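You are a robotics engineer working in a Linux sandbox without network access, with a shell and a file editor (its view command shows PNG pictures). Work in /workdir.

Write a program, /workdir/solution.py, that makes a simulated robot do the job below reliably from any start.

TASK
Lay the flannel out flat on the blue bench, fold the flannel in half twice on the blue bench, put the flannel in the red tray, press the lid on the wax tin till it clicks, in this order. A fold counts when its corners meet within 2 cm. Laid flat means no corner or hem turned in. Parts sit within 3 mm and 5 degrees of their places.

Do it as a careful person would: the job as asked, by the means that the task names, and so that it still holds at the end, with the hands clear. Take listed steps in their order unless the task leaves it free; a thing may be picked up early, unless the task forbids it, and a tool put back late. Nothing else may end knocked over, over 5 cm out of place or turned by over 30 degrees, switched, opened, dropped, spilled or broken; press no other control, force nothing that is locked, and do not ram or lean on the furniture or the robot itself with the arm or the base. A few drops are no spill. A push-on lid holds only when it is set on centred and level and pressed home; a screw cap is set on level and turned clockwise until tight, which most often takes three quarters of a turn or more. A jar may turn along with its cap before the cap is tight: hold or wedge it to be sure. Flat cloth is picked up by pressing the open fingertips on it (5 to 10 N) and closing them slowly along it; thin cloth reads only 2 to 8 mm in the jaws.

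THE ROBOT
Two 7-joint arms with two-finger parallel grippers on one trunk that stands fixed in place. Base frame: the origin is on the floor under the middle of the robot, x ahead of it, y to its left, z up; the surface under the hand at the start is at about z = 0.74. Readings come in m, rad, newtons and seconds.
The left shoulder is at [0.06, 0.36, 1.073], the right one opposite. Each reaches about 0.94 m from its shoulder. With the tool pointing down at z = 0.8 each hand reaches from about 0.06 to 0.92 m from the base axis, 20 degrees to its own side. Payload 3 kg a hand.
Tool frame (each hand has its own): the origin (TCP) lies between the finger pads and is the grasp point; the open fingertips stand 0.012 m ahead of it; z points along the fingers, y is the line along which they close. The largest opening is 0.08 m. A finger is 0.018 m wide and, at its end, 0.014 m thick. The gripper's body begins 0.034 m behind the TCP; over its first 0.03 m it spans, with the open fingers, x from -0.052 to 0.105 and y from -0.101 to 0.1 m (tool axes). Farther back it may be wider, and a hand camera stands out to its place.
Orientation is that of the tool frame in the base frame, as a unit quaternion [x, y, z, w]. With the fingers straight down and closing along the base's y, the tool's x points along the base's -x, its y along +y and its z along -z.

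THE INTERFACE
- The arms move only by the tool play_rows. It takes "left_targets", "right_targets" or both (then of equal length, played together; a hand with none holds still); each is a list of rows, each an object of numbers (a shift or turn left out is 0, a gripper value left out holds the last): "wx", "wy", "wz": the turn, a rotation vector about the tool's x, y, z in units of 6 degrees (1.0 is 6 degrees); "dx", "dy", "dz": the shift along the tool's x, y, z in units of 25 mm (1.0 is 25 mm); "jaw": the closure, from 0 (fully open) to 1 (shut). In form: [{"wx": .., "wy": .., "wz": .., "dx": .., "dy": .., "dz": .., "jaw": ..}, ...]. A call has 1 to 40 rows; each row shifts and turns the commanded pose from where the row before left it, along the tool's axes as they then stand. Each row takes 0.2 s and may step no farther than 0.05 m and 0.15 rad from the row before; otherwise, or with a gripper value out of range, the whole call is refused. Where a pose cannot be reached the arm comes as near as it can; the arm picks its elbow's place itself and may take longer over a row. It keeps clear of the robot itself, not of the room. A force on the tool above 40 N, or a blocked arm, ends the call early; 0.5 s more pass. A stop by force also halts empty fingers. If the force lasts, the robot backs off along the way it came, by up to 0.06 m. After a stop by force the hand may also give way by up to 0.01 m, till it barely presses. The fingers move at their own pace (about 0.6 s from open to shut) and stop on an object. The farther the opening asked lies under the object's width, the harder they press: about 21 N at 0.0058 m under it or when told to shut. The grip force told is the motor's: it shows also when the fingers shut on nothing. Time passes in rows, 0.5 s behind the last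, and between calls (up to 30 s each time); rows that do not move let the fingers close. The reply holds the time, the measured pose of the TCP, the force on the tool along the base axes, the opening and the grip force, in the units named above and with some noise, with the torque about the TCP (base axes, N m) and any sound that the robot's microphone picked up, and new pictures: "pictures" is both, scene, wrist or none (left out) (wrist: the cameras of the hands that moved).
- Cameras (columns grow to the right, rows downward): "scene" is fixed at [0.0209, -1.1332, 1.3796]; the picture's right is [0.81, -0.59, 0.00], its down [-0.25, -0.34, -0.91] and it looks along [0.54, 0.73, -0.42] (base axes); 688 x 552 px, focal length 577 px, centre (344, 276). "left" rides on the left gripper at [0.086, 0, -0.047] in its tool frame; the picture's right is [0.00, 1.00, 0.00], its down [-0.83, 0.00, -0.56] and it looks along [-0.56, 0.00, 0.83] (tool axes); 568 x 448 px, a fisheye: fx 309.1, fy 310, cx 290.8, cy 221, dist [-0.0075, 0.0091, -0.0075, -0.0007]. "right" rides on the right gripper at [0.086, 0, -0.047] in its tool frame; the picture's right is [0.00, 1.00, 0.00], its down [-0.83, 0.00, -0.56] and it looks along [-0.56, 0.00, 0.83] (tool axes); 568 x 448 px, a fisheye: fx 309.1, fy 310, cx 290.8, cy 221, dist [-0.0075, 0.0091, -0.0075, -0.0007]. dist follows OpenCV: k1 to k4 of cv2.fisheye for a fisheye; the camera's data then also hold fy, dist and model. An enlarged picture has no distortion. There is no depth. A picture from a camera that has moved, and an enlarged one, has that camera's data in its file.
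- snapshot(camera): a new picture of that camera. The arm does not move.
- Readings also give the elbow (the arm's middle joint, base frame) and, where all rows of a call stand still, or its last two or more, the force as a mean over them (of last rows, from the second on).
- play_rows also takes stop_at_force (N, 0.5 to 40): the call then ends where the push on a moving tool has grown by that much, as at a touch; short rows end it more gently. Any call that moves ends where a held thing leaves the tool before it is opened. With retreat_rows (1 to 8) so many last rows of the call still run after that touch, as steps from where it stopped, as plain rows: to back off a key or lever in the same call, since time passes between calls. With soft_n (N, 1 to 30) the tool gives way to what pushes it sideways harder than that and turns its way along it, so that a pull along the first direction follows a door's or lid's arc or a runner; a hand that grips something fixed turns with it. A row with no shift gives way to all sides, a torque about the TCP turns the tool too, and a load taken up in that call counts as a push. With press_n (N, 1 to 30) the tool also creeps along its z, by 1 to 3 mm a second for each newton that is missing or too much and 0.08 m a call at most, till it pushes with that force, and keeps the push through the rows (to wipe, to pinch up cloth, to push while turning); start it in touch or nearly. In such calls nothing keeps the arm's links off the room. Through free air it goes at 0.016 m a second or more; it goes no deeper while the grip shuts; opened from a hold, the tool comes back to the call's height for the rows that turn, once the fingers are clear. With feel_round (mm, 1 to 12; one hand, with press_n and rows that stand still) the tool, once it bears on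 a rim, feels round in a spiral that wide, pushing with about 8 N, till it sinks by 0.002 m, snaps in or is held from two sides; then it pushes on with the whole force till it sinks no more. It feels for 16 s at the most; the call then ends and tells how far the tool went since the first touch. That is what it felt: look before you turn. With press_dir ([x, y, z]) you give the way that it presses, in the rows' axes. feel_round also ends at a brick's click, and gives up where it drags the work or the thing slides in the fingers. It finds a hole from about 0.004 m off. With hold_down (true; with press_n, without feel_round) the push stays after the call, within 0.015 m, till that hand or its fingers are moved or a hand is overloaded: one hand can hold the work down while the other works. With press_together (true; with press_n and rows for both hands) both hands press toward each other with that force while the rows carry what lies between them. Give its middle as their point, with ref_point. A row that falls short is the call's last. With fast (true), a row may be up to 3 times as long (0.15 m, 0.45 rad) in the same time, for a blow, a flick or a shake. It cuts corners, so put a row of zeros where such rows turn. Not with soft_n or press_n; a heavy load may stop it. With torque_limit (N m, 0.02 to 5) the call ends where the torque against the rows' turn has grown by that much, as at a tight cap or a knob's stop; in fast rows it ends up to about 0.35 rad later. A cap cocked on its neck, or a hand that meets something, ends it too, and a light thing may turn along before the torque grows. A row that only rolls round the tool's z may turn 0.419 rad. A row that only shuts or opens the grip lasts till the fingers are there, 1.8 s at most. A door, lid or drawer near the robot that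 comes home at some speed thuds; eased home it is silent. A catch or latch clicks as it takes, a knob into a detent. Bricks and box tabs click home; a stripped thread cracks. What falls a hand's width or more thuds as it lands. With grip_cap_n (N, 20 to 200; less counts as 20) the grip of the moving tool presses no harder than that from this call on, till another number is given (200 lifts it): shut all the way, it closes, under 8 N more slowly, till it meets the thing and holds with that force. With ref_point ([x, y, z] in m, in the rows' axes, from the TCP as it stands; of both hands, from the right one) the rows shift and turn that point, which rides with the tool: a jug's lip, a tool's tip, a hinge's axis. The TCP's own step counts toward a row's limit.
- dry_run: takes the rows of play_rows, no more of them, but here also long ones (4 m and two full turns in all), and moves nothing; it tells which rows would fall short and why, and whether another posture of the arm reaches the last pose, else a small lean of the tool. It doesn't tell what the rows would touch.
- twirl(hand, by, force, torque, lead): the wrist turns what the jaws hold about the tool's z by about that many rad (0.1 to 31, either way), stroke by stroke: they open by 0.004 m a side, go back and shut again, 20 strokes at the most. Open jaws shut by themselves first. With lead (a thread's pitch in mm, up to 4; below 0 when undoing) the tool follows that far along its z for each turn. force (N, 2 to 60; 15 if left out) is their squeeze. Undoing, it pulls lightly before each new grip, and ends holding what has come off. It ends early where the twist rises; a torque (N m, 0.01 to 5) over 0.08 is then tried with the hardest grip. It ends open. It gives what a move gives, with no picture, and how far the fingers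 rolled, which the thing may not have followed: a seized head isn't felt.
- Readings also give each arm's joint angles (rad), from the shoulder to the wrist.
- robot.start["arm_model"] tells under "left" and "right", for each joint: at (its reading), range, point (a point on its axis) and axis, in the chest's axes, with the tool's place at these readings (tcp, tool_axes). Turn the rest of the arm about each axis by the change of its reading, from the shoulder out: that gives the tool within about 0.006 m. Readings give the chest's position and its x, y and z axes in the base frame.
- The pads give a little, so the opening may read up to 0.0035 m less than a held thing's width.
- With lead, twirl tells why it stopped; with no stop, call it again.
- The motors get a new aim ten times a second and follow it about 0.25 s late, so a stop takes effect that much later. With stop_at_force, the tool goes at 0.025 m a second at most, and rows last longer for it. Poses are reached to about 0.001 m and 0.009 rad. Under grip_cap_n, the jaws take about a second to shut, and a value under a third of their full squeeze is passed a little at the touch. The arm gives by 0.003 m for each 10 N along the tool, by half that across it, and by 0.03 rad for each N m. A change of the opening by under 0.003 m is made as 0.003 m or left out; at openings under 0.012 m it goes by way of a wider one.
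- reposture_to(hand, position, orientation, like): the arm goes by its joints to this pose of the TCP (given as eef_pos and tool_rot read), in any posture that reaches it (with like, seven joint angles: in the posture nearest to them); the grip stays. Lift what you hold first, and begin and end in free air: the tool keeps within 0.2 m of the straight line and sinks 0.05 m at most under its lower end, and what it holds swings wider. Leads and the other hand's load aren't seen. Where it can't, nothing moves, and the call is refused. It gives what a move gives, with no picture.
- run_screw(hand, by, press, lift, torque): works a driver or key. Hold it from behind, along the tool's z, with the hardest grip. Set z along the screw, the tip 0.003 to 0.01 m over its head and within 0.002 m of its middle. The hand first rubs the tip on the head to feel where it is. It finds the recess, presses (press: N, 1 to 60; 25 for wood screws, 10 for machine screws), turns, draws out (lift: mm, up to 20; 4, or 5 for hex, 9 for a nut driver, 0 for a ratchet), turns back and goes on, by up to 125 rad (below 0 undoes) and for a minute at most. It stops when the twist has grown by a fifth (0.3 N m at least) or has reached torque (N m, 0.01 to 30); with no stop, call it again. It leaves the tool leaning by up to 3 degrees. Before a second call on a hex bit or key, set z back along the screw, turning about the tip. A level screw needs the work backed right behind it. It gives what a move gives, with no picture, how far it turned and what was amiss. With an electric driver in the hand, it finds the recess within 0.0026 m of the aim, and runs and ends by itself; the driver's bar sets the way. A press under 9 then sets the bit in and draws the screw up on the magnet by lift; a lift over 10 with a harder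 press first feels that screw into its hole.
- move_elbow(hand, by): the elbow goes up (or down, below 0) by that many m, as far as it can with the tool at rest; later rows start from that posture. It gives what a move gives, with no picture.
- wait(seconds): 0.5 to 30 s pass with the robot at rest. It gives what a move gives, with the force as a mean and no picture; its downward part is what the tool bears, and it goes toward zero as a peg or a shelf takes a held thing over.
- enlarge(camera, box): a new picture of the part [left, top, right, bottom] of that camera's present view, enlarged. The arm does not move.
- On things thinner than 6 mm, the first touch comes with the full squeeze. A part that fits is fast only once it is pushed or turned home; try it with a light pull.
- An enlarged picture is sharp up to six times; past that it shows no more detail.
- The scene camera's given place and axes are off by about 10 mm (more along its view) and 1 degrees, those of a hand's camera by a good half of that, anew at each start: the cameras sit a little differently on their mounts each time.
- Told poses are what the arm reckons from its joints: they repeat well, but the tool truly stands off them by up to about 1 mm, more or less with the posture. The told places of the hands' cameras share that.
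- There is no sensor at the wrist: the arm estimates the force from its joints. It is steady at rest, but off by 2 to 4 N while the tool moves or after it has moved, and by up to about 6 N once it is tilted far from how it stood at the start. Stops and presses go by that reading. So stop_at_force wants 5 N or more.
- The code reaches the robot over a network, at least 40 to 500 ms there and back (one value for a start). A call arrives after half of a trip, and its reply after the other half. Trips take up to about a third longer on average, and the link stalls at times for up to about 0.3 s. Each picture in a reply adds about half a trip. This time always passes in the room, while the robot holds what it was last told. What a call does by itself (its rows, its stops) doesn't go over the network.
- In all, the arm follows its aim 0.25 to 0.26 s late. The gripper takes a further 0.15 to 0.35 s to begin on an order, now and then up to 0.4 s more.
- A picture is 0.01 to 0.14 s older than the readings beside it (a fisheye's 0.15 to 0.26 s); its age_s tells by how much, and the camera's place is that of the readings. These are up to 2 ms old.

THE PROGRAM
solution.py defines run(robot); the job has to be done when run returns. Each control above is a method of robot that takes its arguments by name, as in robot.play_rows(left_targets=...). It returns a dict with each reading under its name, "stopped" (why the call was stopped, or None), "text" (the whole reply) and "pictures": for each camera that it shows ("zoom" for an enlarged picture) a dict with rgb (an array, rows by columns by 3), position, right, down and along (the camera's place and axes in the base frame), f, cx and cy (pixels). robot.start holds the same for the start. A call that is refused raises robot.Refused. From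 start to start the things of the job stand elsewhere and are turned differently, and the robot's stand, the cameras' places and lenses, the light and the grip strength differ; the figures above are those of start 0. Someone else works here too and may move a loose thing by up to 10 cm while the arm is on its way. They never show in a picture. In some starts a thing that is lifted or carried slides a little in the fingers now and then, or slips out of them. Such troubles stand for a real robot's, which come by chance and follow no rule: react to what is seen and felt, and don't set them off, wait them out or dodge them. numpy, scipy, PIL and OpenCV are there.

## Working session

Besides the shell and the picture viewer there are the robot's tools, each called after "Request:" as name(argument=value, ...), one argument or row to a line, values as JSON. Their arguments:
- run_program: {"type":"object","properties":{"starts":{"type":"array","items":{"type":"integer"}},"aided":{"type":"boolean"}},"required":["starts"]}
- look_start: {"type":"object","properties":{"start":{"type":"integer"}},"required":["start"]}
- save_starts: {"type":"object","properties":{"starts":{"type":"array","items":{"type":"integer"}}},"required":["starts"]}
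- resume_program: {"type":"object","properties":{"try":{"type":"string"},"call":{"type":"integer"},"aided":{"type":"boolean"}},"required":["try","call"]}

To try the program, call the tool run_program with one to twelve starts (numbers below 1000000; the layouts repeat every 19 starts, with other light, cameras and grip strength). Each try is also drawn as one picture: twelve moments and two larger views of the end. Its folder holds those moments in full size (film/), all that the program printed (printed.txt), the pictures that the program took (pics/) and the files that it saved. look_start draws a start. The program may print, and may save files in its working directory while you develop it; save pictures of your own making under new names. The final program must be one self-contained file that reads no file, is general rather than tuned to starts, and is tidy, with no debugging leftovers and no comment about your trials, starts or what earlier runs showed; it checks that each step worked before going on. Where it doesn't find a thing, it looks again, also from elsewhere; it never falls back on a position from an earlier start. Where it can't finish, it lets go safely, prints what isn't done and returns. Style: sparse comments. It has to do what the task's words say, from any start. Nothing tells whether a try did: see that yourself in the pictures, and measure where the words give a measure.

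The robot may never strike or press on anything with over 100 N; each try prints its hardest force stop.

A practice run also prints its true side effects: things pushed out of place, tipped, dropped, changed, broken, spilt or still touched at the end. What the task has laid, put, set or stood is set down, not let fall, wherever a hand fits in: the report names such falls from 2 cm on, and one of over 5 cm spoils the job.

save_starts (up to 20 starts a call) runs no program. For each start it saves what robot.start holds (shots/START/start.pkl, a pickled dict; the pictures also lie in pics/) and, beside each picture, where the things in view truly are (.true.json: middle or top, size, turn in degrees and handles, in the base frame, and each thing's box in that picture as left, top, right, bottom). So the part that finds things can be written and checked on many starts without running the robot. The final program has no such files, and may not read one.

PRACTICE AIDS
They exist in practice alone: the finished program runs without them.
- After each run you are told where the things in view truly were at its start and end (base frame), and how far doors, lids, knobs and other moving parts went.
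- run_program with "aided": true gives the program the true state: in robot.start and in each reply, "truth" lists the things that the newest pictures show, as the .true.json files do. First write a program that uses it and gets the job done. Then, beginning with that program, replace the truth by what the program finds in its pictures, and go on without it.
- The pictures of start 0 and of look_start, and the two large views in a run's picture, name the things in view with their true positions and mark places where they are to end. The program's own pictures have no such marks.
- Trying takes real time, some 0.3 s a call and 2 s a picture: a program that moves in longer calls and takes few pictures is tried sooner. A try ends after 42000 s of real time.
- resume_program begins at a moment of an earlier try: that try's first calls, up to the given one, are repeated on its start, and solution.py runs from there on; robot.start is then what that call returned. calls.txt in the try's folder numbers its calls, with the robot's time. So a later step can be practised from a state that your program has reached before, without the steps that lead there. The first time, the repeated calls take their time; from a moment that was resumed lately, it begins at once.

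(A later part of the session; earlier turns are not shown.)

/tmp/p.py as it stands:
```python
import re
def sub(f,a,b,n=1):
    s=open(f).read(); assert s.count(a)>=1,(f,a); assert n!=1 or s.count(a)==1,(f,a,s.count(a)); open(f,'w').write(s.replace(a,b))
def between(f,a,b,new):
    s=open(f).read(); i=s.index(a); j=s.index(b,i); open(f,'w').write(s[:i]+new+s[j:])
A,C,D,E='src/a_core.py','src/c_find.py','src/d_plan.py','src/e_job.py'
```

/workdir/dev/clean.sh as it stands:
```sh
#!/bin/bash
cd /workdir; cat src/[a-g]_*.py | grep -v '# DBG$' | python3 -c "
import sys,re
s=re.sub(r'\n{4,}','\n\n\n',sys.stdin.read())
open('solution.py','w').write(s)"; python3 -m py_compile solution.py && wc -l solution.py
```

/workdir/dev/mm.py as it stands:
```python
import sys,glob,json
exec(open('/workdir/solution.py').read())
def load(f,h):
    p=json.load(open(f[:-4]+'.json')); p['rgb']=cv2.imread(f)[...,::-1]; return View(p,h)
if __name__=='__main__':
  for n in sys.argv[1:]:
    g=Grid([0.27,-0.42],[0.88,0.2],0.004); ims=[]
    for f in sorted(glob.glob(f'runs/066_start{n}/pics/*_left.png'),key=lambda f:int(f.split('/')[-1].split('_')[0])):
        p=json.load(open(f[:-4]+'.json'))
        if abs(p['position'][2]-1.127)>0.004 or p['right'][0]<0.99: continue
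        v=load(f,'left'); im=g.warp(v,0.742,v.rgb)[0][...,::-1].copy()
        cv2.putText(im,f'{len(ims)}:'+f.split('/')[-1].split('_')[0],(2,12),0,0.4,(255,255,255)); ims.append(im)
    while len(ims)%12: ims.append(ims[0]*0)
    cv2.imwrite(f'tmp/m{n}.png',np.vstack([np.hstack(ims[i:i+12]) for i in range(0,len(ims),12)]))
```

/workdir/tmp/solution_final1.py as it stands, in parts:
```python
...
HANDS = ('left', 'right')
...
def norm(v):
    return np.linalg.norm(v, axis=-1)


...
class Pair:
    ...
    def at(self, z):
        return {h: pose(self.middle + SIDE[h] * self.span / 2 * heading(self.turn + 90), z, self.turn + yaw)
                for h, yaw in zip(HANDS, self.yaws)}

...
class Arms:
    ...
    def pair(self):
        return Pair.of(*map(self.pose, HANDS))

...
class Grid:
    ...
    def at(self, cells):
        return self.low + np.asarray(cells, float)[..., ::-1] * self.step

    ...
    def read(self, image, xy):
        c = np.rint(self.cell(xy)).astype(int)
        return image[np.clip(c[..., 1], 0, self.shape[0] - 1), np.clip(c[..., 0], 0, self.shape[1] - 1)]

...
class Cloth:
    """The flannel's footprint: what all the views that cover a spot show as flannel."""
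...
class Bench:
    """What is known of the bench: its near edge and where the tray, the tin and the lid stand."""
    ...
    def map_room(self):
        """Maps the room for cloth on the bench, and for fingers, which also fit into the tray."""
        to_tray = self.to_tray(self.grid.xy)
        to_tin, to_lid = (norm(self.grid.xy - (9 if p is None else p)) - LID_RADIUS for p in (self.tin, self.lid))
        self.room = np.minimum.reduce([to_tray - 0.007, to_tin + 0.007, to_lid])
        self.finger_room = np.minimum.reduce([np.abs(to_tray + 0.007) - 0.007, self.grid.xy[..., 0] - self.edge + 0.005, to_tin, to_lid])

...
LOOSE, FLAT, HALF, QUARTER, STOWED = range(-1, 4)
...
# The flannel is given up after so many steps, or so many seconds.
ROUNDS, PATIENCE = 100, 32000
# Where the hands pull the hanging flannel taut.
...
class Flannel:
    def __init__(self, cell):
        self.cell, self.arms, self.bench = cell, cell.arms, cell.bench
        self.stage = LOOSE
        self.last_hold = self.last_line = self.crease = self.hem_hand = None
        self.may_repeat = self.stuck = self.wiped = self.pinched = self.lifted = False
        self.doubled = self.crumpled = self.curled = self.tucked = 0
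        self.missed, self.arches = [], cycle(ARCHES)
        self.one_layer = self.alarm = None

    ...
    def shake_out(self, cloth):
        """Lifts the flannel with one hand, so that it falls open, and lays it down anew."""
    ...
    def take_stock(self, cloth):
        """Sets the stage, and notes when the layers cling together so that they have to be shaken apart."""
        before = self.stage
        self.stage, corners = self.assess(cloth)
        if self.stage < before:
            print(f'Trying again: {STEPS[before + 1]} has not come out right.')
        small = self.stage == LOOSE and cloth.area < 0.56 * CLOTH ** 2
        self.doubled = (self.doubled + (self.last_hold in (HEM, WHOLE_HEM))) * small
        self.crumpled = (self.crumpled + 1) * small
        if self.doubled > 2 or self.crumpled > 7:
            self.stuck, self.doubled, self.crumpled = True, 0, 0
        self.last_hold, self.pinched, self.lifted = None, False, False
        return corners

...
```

View /workdir/tmp/mz.png

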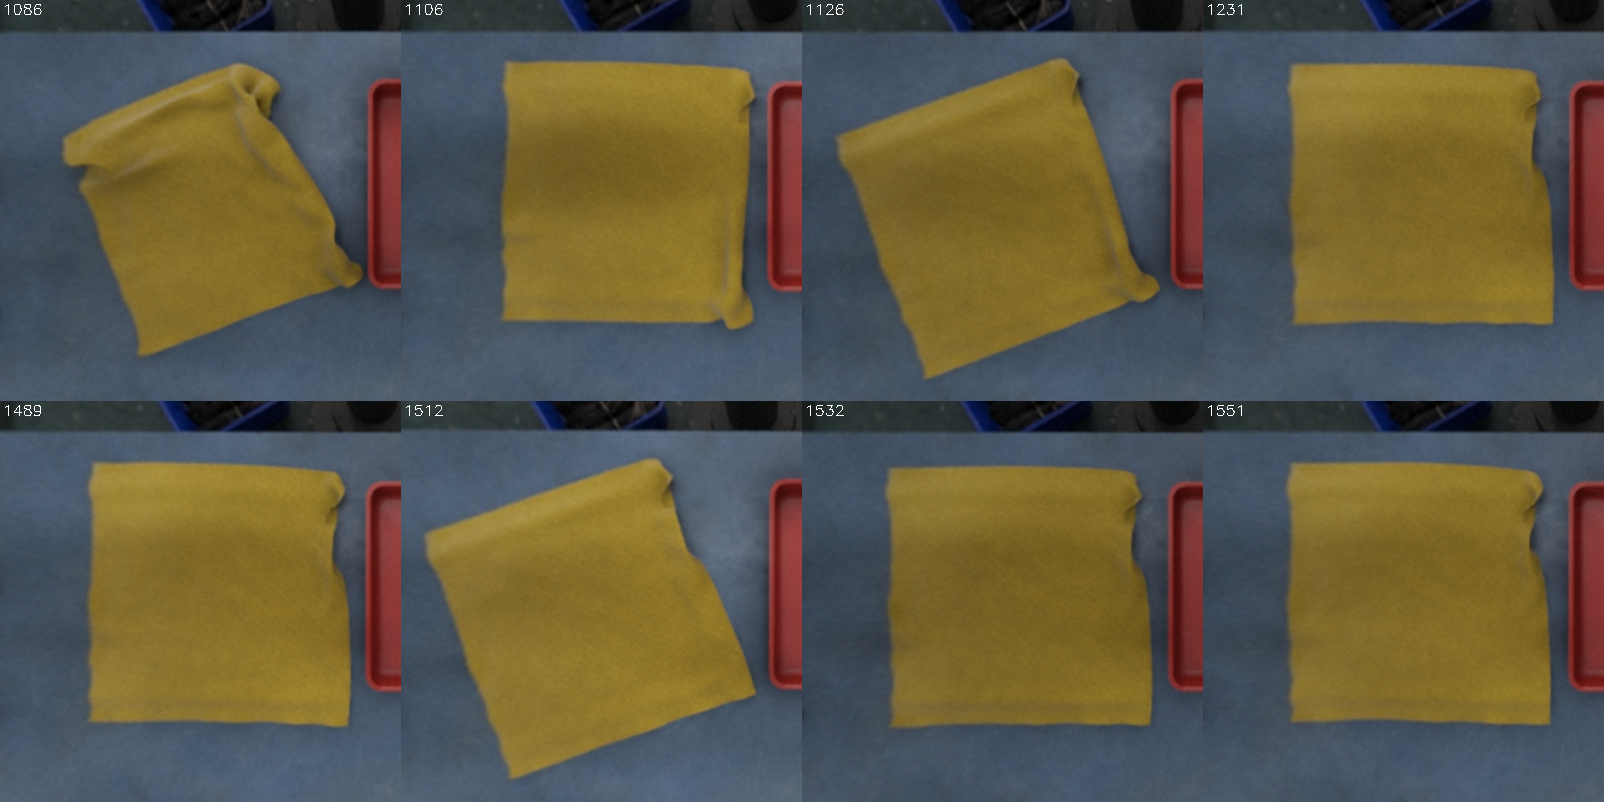

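```bash
cd /workdir; exec 2>&1; python3 - <<'E'
exec(open('/tmp/p.py').read())
sub(E,"self.doubled = self.crumpled = self.curled = self.tucked = 0","self.doubled = self.crumpled = self.snagged = self.curled = self.tucked = 0")
sub(E,"""        if self.doubled > 2 or self.crumpled > 7:
            self.stuck, self.doubled, self.crumpled = True, 0, 0
""","""        self.snagged = (self.snagged + 1) * (self.stage == LOOSE and not small)
        if self.doubled > 2 or self.crumpled > 7 or self.snagged > 9:
            self.stuck, self.doubled, self.crumpled, self.snagged = True, 0, 0, 0
""")
E
dev/clean.sh; cp solution.py tmp/solution_final2.py; diff tmp/solution_final1.py solution.py; (timeout 70 python3 dev/fakebot.py 6 &) ; python3 - <<'E'
exec(open('dev/mm.py').read().split("if __name__")[0])
b=Bench(0.41); b.tray=(np.array([0.6,0.18]),0); b.tin=np.array([0.599,-0.466]); b.lid=np.array([0.77,-0.459]); b.map_room()
class C: arms=None; bench=b
f=Flannel(C); f.pinch=lambda pair,cloth,hands: print('  shake by',hands,pair.at(0)[hands[0]].round(3)); f.let_go=lambda:None
for k in (1231,1268,1328,1489,1512,1532,1551,1571,1591,1610,1631):
    c=Cloth([load(f'runs/066_start174/pics/{k}_{h}.png',h) for h in HANDS],0.742,b.tin)
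    if k==1231: f.snagged=0
    f.take_stock(c); print(k,f.stage,f.snagged,f.stuck)
    if f.stuck or k==1532: f.shake_out(c)
E
wait; sleep 25; python3 - <<'E'
import numpy as np
for n,c in {165:[[0.511,0.049,0.745],[0.509,0.05,0.745],[0.508,0.05,0.749],[0.519,0.059,0.765]],166:[[0.506,0.093,0.745],[0.503,0.1,0.752],[0.499,0.096,0.751],[0.501,0.095,0.746]],167:[[0.407,0.14,0.745],[0.406,0.141,0.753],[0.401,0.144,0.748],[0.402,0.142,0.746]],168:[[0.407,0.094,0.752],[0.404,0.096,0.751],[0.405,0.095,0.75],[0.409,0.096,0.745]],170:[[0.359,0.206,0.756],[0.352,0.206,0.748],[0.356,0.203,0.747],[0.363,0.2,0.747]],171:[[0.363,0.183,0.749],[0.364,0.183,0.751],[0.367,0.186,0.745],[0.364,0.184,0.747]],172:[[0.453,0.14,0.749],[0.463,0.139,0.745],[0.459,0.141,0.758],[0.452,0.143,0.75]],173:[[0.402,0.146,0.749],[0.408,0.143,0.745],[0.401,0.145,0.746],[0.399,0.147,0.747]],175:[[0.359,0.15,0.753],[0.354,0.153,0.751],[0.356,0.149,0.752],[0.362,0.149,0.745]],176:[[0.404,0.142,0.749],[0.403,0.143,0.745],[0.399,0.142,0.746],[0.397,0.146,0.748]]}.items():
    c=np.array(c); print(n,round(1e3*np.linalg.norm(c[:,None]-c,axis=2).max()),end='; ')
E
sed -i 's/^ROUNDS, PATIENCE = 100, 32000$/ROUNDS, PATIENCE = 100, 3300/' solution.py; diff tmp/solution_final2.py solution.py
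```

```text
1806 solution.py
1102c1102
<         self.doubled = self.crumpled = self.curled = self.tucked = 0
---
>         self.doubled = self.crumpled = self.snagged = self.curled = self.tucked = 0
1614,1615c1614,1616
<         if self.doubled > 2 or self.crumpled > 7:
<             self.stuck, self.doubled, self.crumpled = True, 0, 0
---
>         self.snagged = (self.snagged + 1) * (self.stage == LOOSE and not small)
>         if self.doubled > 2 or self.crumpled > 7 or self.snagged > 9:
>             self.stuck, self.doubled, self.crumpled, self.snagged = True, 0, 0, 0
1231 -1 1 False
1268 -1 2 False
1328 -1 3 False
1489 -1 4 False
1512 -1 5 False
1532 -1 6 False
  shake by ['right'] [ 7.55e-01 -4.00e-03  0.00e+00  3.00e+01  0.00e+00]
1551 -1 7 False
1571 0 0 False
Trying again: the first fold has not come out right.
1591 -1 1 False
1610 -1 2 False
1631 -1 3 False
165 24; 166 10; 167 8; 168 8; 170 13; 171 7; 172 14; 173 10; 175 11; 176 8; 1085c1085
< ROUNDS, PATIENCE = 100, 32000
---
> ROUNDS, PATIENCE = 100, 3300
```

Request:
run_program(
  starts=[177,178,179],
  aided=false,
)

```text
start 177: the program ran to its end; ended at 465 s after 168 calls; force stops 1, the hardest at 40 N; side effects: none; picture: runs/067_start177/film.png
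truly, at the start (base frame, m): flannel middle [0.628, -0.106, 0.76], its own corners [[0.645, -0.104, 0.741], [0.734, -0.163, 0.741], [0.63, -0.21, 0.741], [0.507, -0.005, 0.741]], 31% lying open; blue bench top [0.698, -0.2, 0.74], turned -90.0 degrees; red tray top [0.55, 0.23, 0.744], turned -90.0 degrees; wax tin middle [0.466, -0.47, 0.753], turned -142.0 degrees; wax tin lid middle [0.48, -0.277, 0.746], turned -146.0 degrees; red tray middle [0.55, 0.23, 0.755], turned -90.0 degrees
truly, at the end (base frame, m): flannel middle [0.533, -0.058, 0.742], its own corners [[0.372, -0.218, 0.741], [0.696, -0.225, 0.741], [0.695, 0.047, 0.763], [0.371, 0.05, 0.742]], 89% lying open; blue bench top [0.698, -0.2, 0.74], turned -90.0 degrees; red tray top [0.55, 0.23, 0.744], turned -90.0 degrees; wax tin middle [0.466, -0.47, 0.753], turned -142.0 degrees; wax tin lid middle [0.48, -0.277, 0.746], turned -146.0 degrees; red tray middle [0.55, 0.23, 0.755], turned -90.0 degrees
Stopped: the flannel would not come right. Not done: laying the flannel flat, the first fold, the second fold, putting it in the tray, pressing the lid on.

start 178: the program ran to its end; ended at 392 s after 152 calls; force stops 1, the hardest at 40 N; side effects: none; picture: runs/067_start178/film.png
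truly, at the start (base frame, m): flannel middle [0.502, -0.189, 0.758], its own corners [[0.524, -0.193, 0.741], [0.604, -0.251, 0.743], [0.512, -0.291, 0.741], [0.416, -0.132, 0.741]], 27% lying open; blue bench top [0.648, -0.2, 0.74], turned -90.0 degrees; red tray top [0.5, 0.23, 0.744], turned -90.0 degrees; wax tin middle [0.474, -0.463, 0.753], turned -138.0 degrees; wax tin lid middle [0.661, -0.418, 0.746], turned -74.0 degrees; red tray middle [0.5, 0.23, 0.755], turned -90.0 degrees
truly, at the end (base frame, m): flannel middle [0.482, 0.224, 0.747], its own corners [[0.403, 0.145, 0.749], [0.41, 0.146, 0.745], [0.401, 0.144, 0.747], [0.399, 0.148, 0.748]], 26% lying open; blue bench top [0.648, -0.2, 0.74], turned -90.0 degrees; red tray top [0.5, 0.23, 0.744], turned -90.0 degrees; wax tin middle [0.475, -0.463, 0.753], turned -137.0 degrees; wax tin lid middle [0.475, -0.463, 0.764], turned -73.0 degrees; red tray middle [0.5, 0.23, 0.755], turned -90.0 degrees
The flannel lies folded in the tray and the lid has clicked home.

start 179: the program ran to its end; ended at 354 s after 147 calls; force stops 0; side effects: none; picture: runs/067_start179/film.png
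truly, at the start (base frame, m): flannel middle [0.601, -0.099, 0.759], its own corners [[0.611, -0.104, 0.741], [0.675, -0.198, 0.741], [0.549, -0.194, 0.741], [0.548, -0.012, 0.742]], 30% lying open; blue bench top [0.697, -0.2, 0.74], turned -90.0 degrees; red tray top [0.55, 0.23, 0.744], turned -90.0 degrees; wax tin middle [0.444, -0.372, 0.753], turned 120.0 degrees; wax tin lid middle [0.584, -0.392, 0.746], turned 40.0 degrees; red tray middle [0.55, 0.23, 0.755], turned -90.0 degrees
truly, at the end (base frame, m): flannel middle [0.531, 0.221, 0.747], its own corners [[0.455, 0.142, 0.749], [0.46, 0.14, 0.745], [0.452, 0.141, 0.746], [0.45, 0.143, 0.748]], 27% lying open; blue bench top [0.697, -0.2, 0.74], turned -90.0 degrees; red tray top [0.55, 0.23, 0.744], turned -90.0 degrees; wax tin middle [0.444, -0.372, 0.753], turned 120.0 degrees; wax tin lid middle [0.444, -0.372, 0.764], turned 40.0 degrees; red tray middle [0.55, 0.23, 0.755], turned -90.0 degrees
The flannel lies folded in the tray and the lid has clicked home.
```

```bash
cd /workdir; cp tmp/solution_final2.py solution.py; grep -n "^ROUNDS" solution.py
```

```text
1085:ROUNDS, PATIENCE = 100, 32000
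```

```bash
cd /workdir; cmp solution.py tmp/solution_final2.py && echo same; diff runs/067_start178/solution.py solution.py; python3 -m py_compile solution.py && echo compiles; grep -cE "DBG|pickle|truth|open\(|imwrite" solution.py; timeout 100 python3 dev/fakebot.py 6; cmp solution.py tmp/solution_final2.py && echo same; for d in runs/066_* runs/067_*; do echo $d $(grep -c "lost the flannel" $d/printed.txt) $(grep -c "Trying again" $d/printed.txt); done
```

```text
same
1085c1085
< ROUNDS, PATIENCE = 100, 3300
---
> ROUNDS, PATIENCE = 100, 32000
compiles
0
The flannel lies folded in the tray and the lid has clicked home.
6 t 252 cpu 55 reach=0.004 gap=0.024 arm=0.082 yaw=-93.017 room=1 reach@=55
same
runs/066_start165 2 3
runs/066_start166 0 0
runs/066_start167 0 1
runs/066_start168 0 0
runs/066_start169 6 14
runs/066_start170 0 0
runs/066_start171 0 1
runs/066_start172 1 15
runs/066_start173 0 0
runs/066_start174 1 8
runs/066_start175 0 0
runs/066_start176 0 2
runs/067_start177 0 0
runs/067_start178 0 0
runs/067_start179 0 0
```

View /workdir/runs/067_start177/film.png

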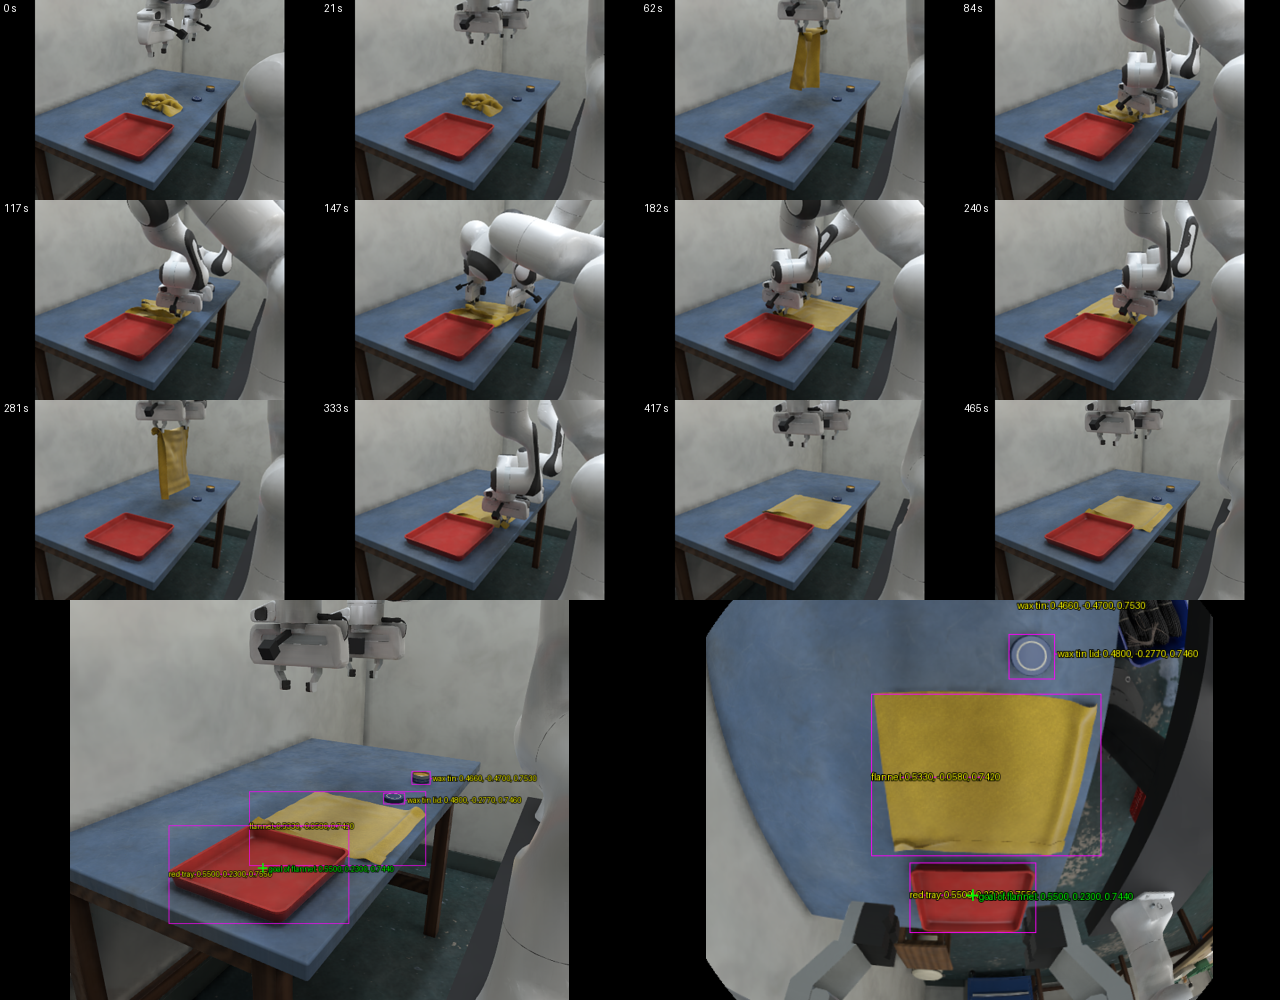

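View /workdir/runs/066_start165/film.png

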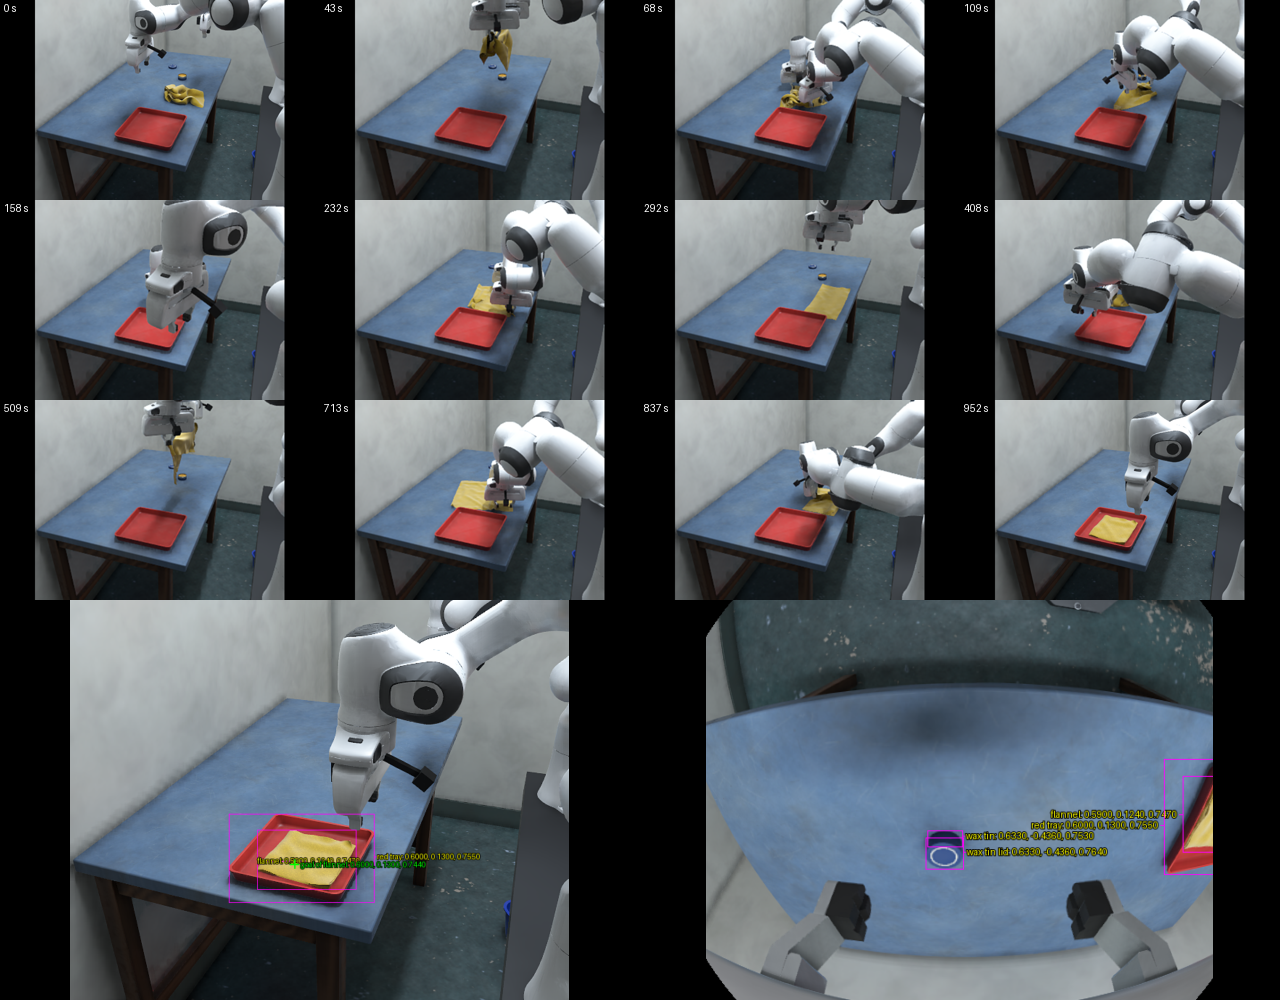

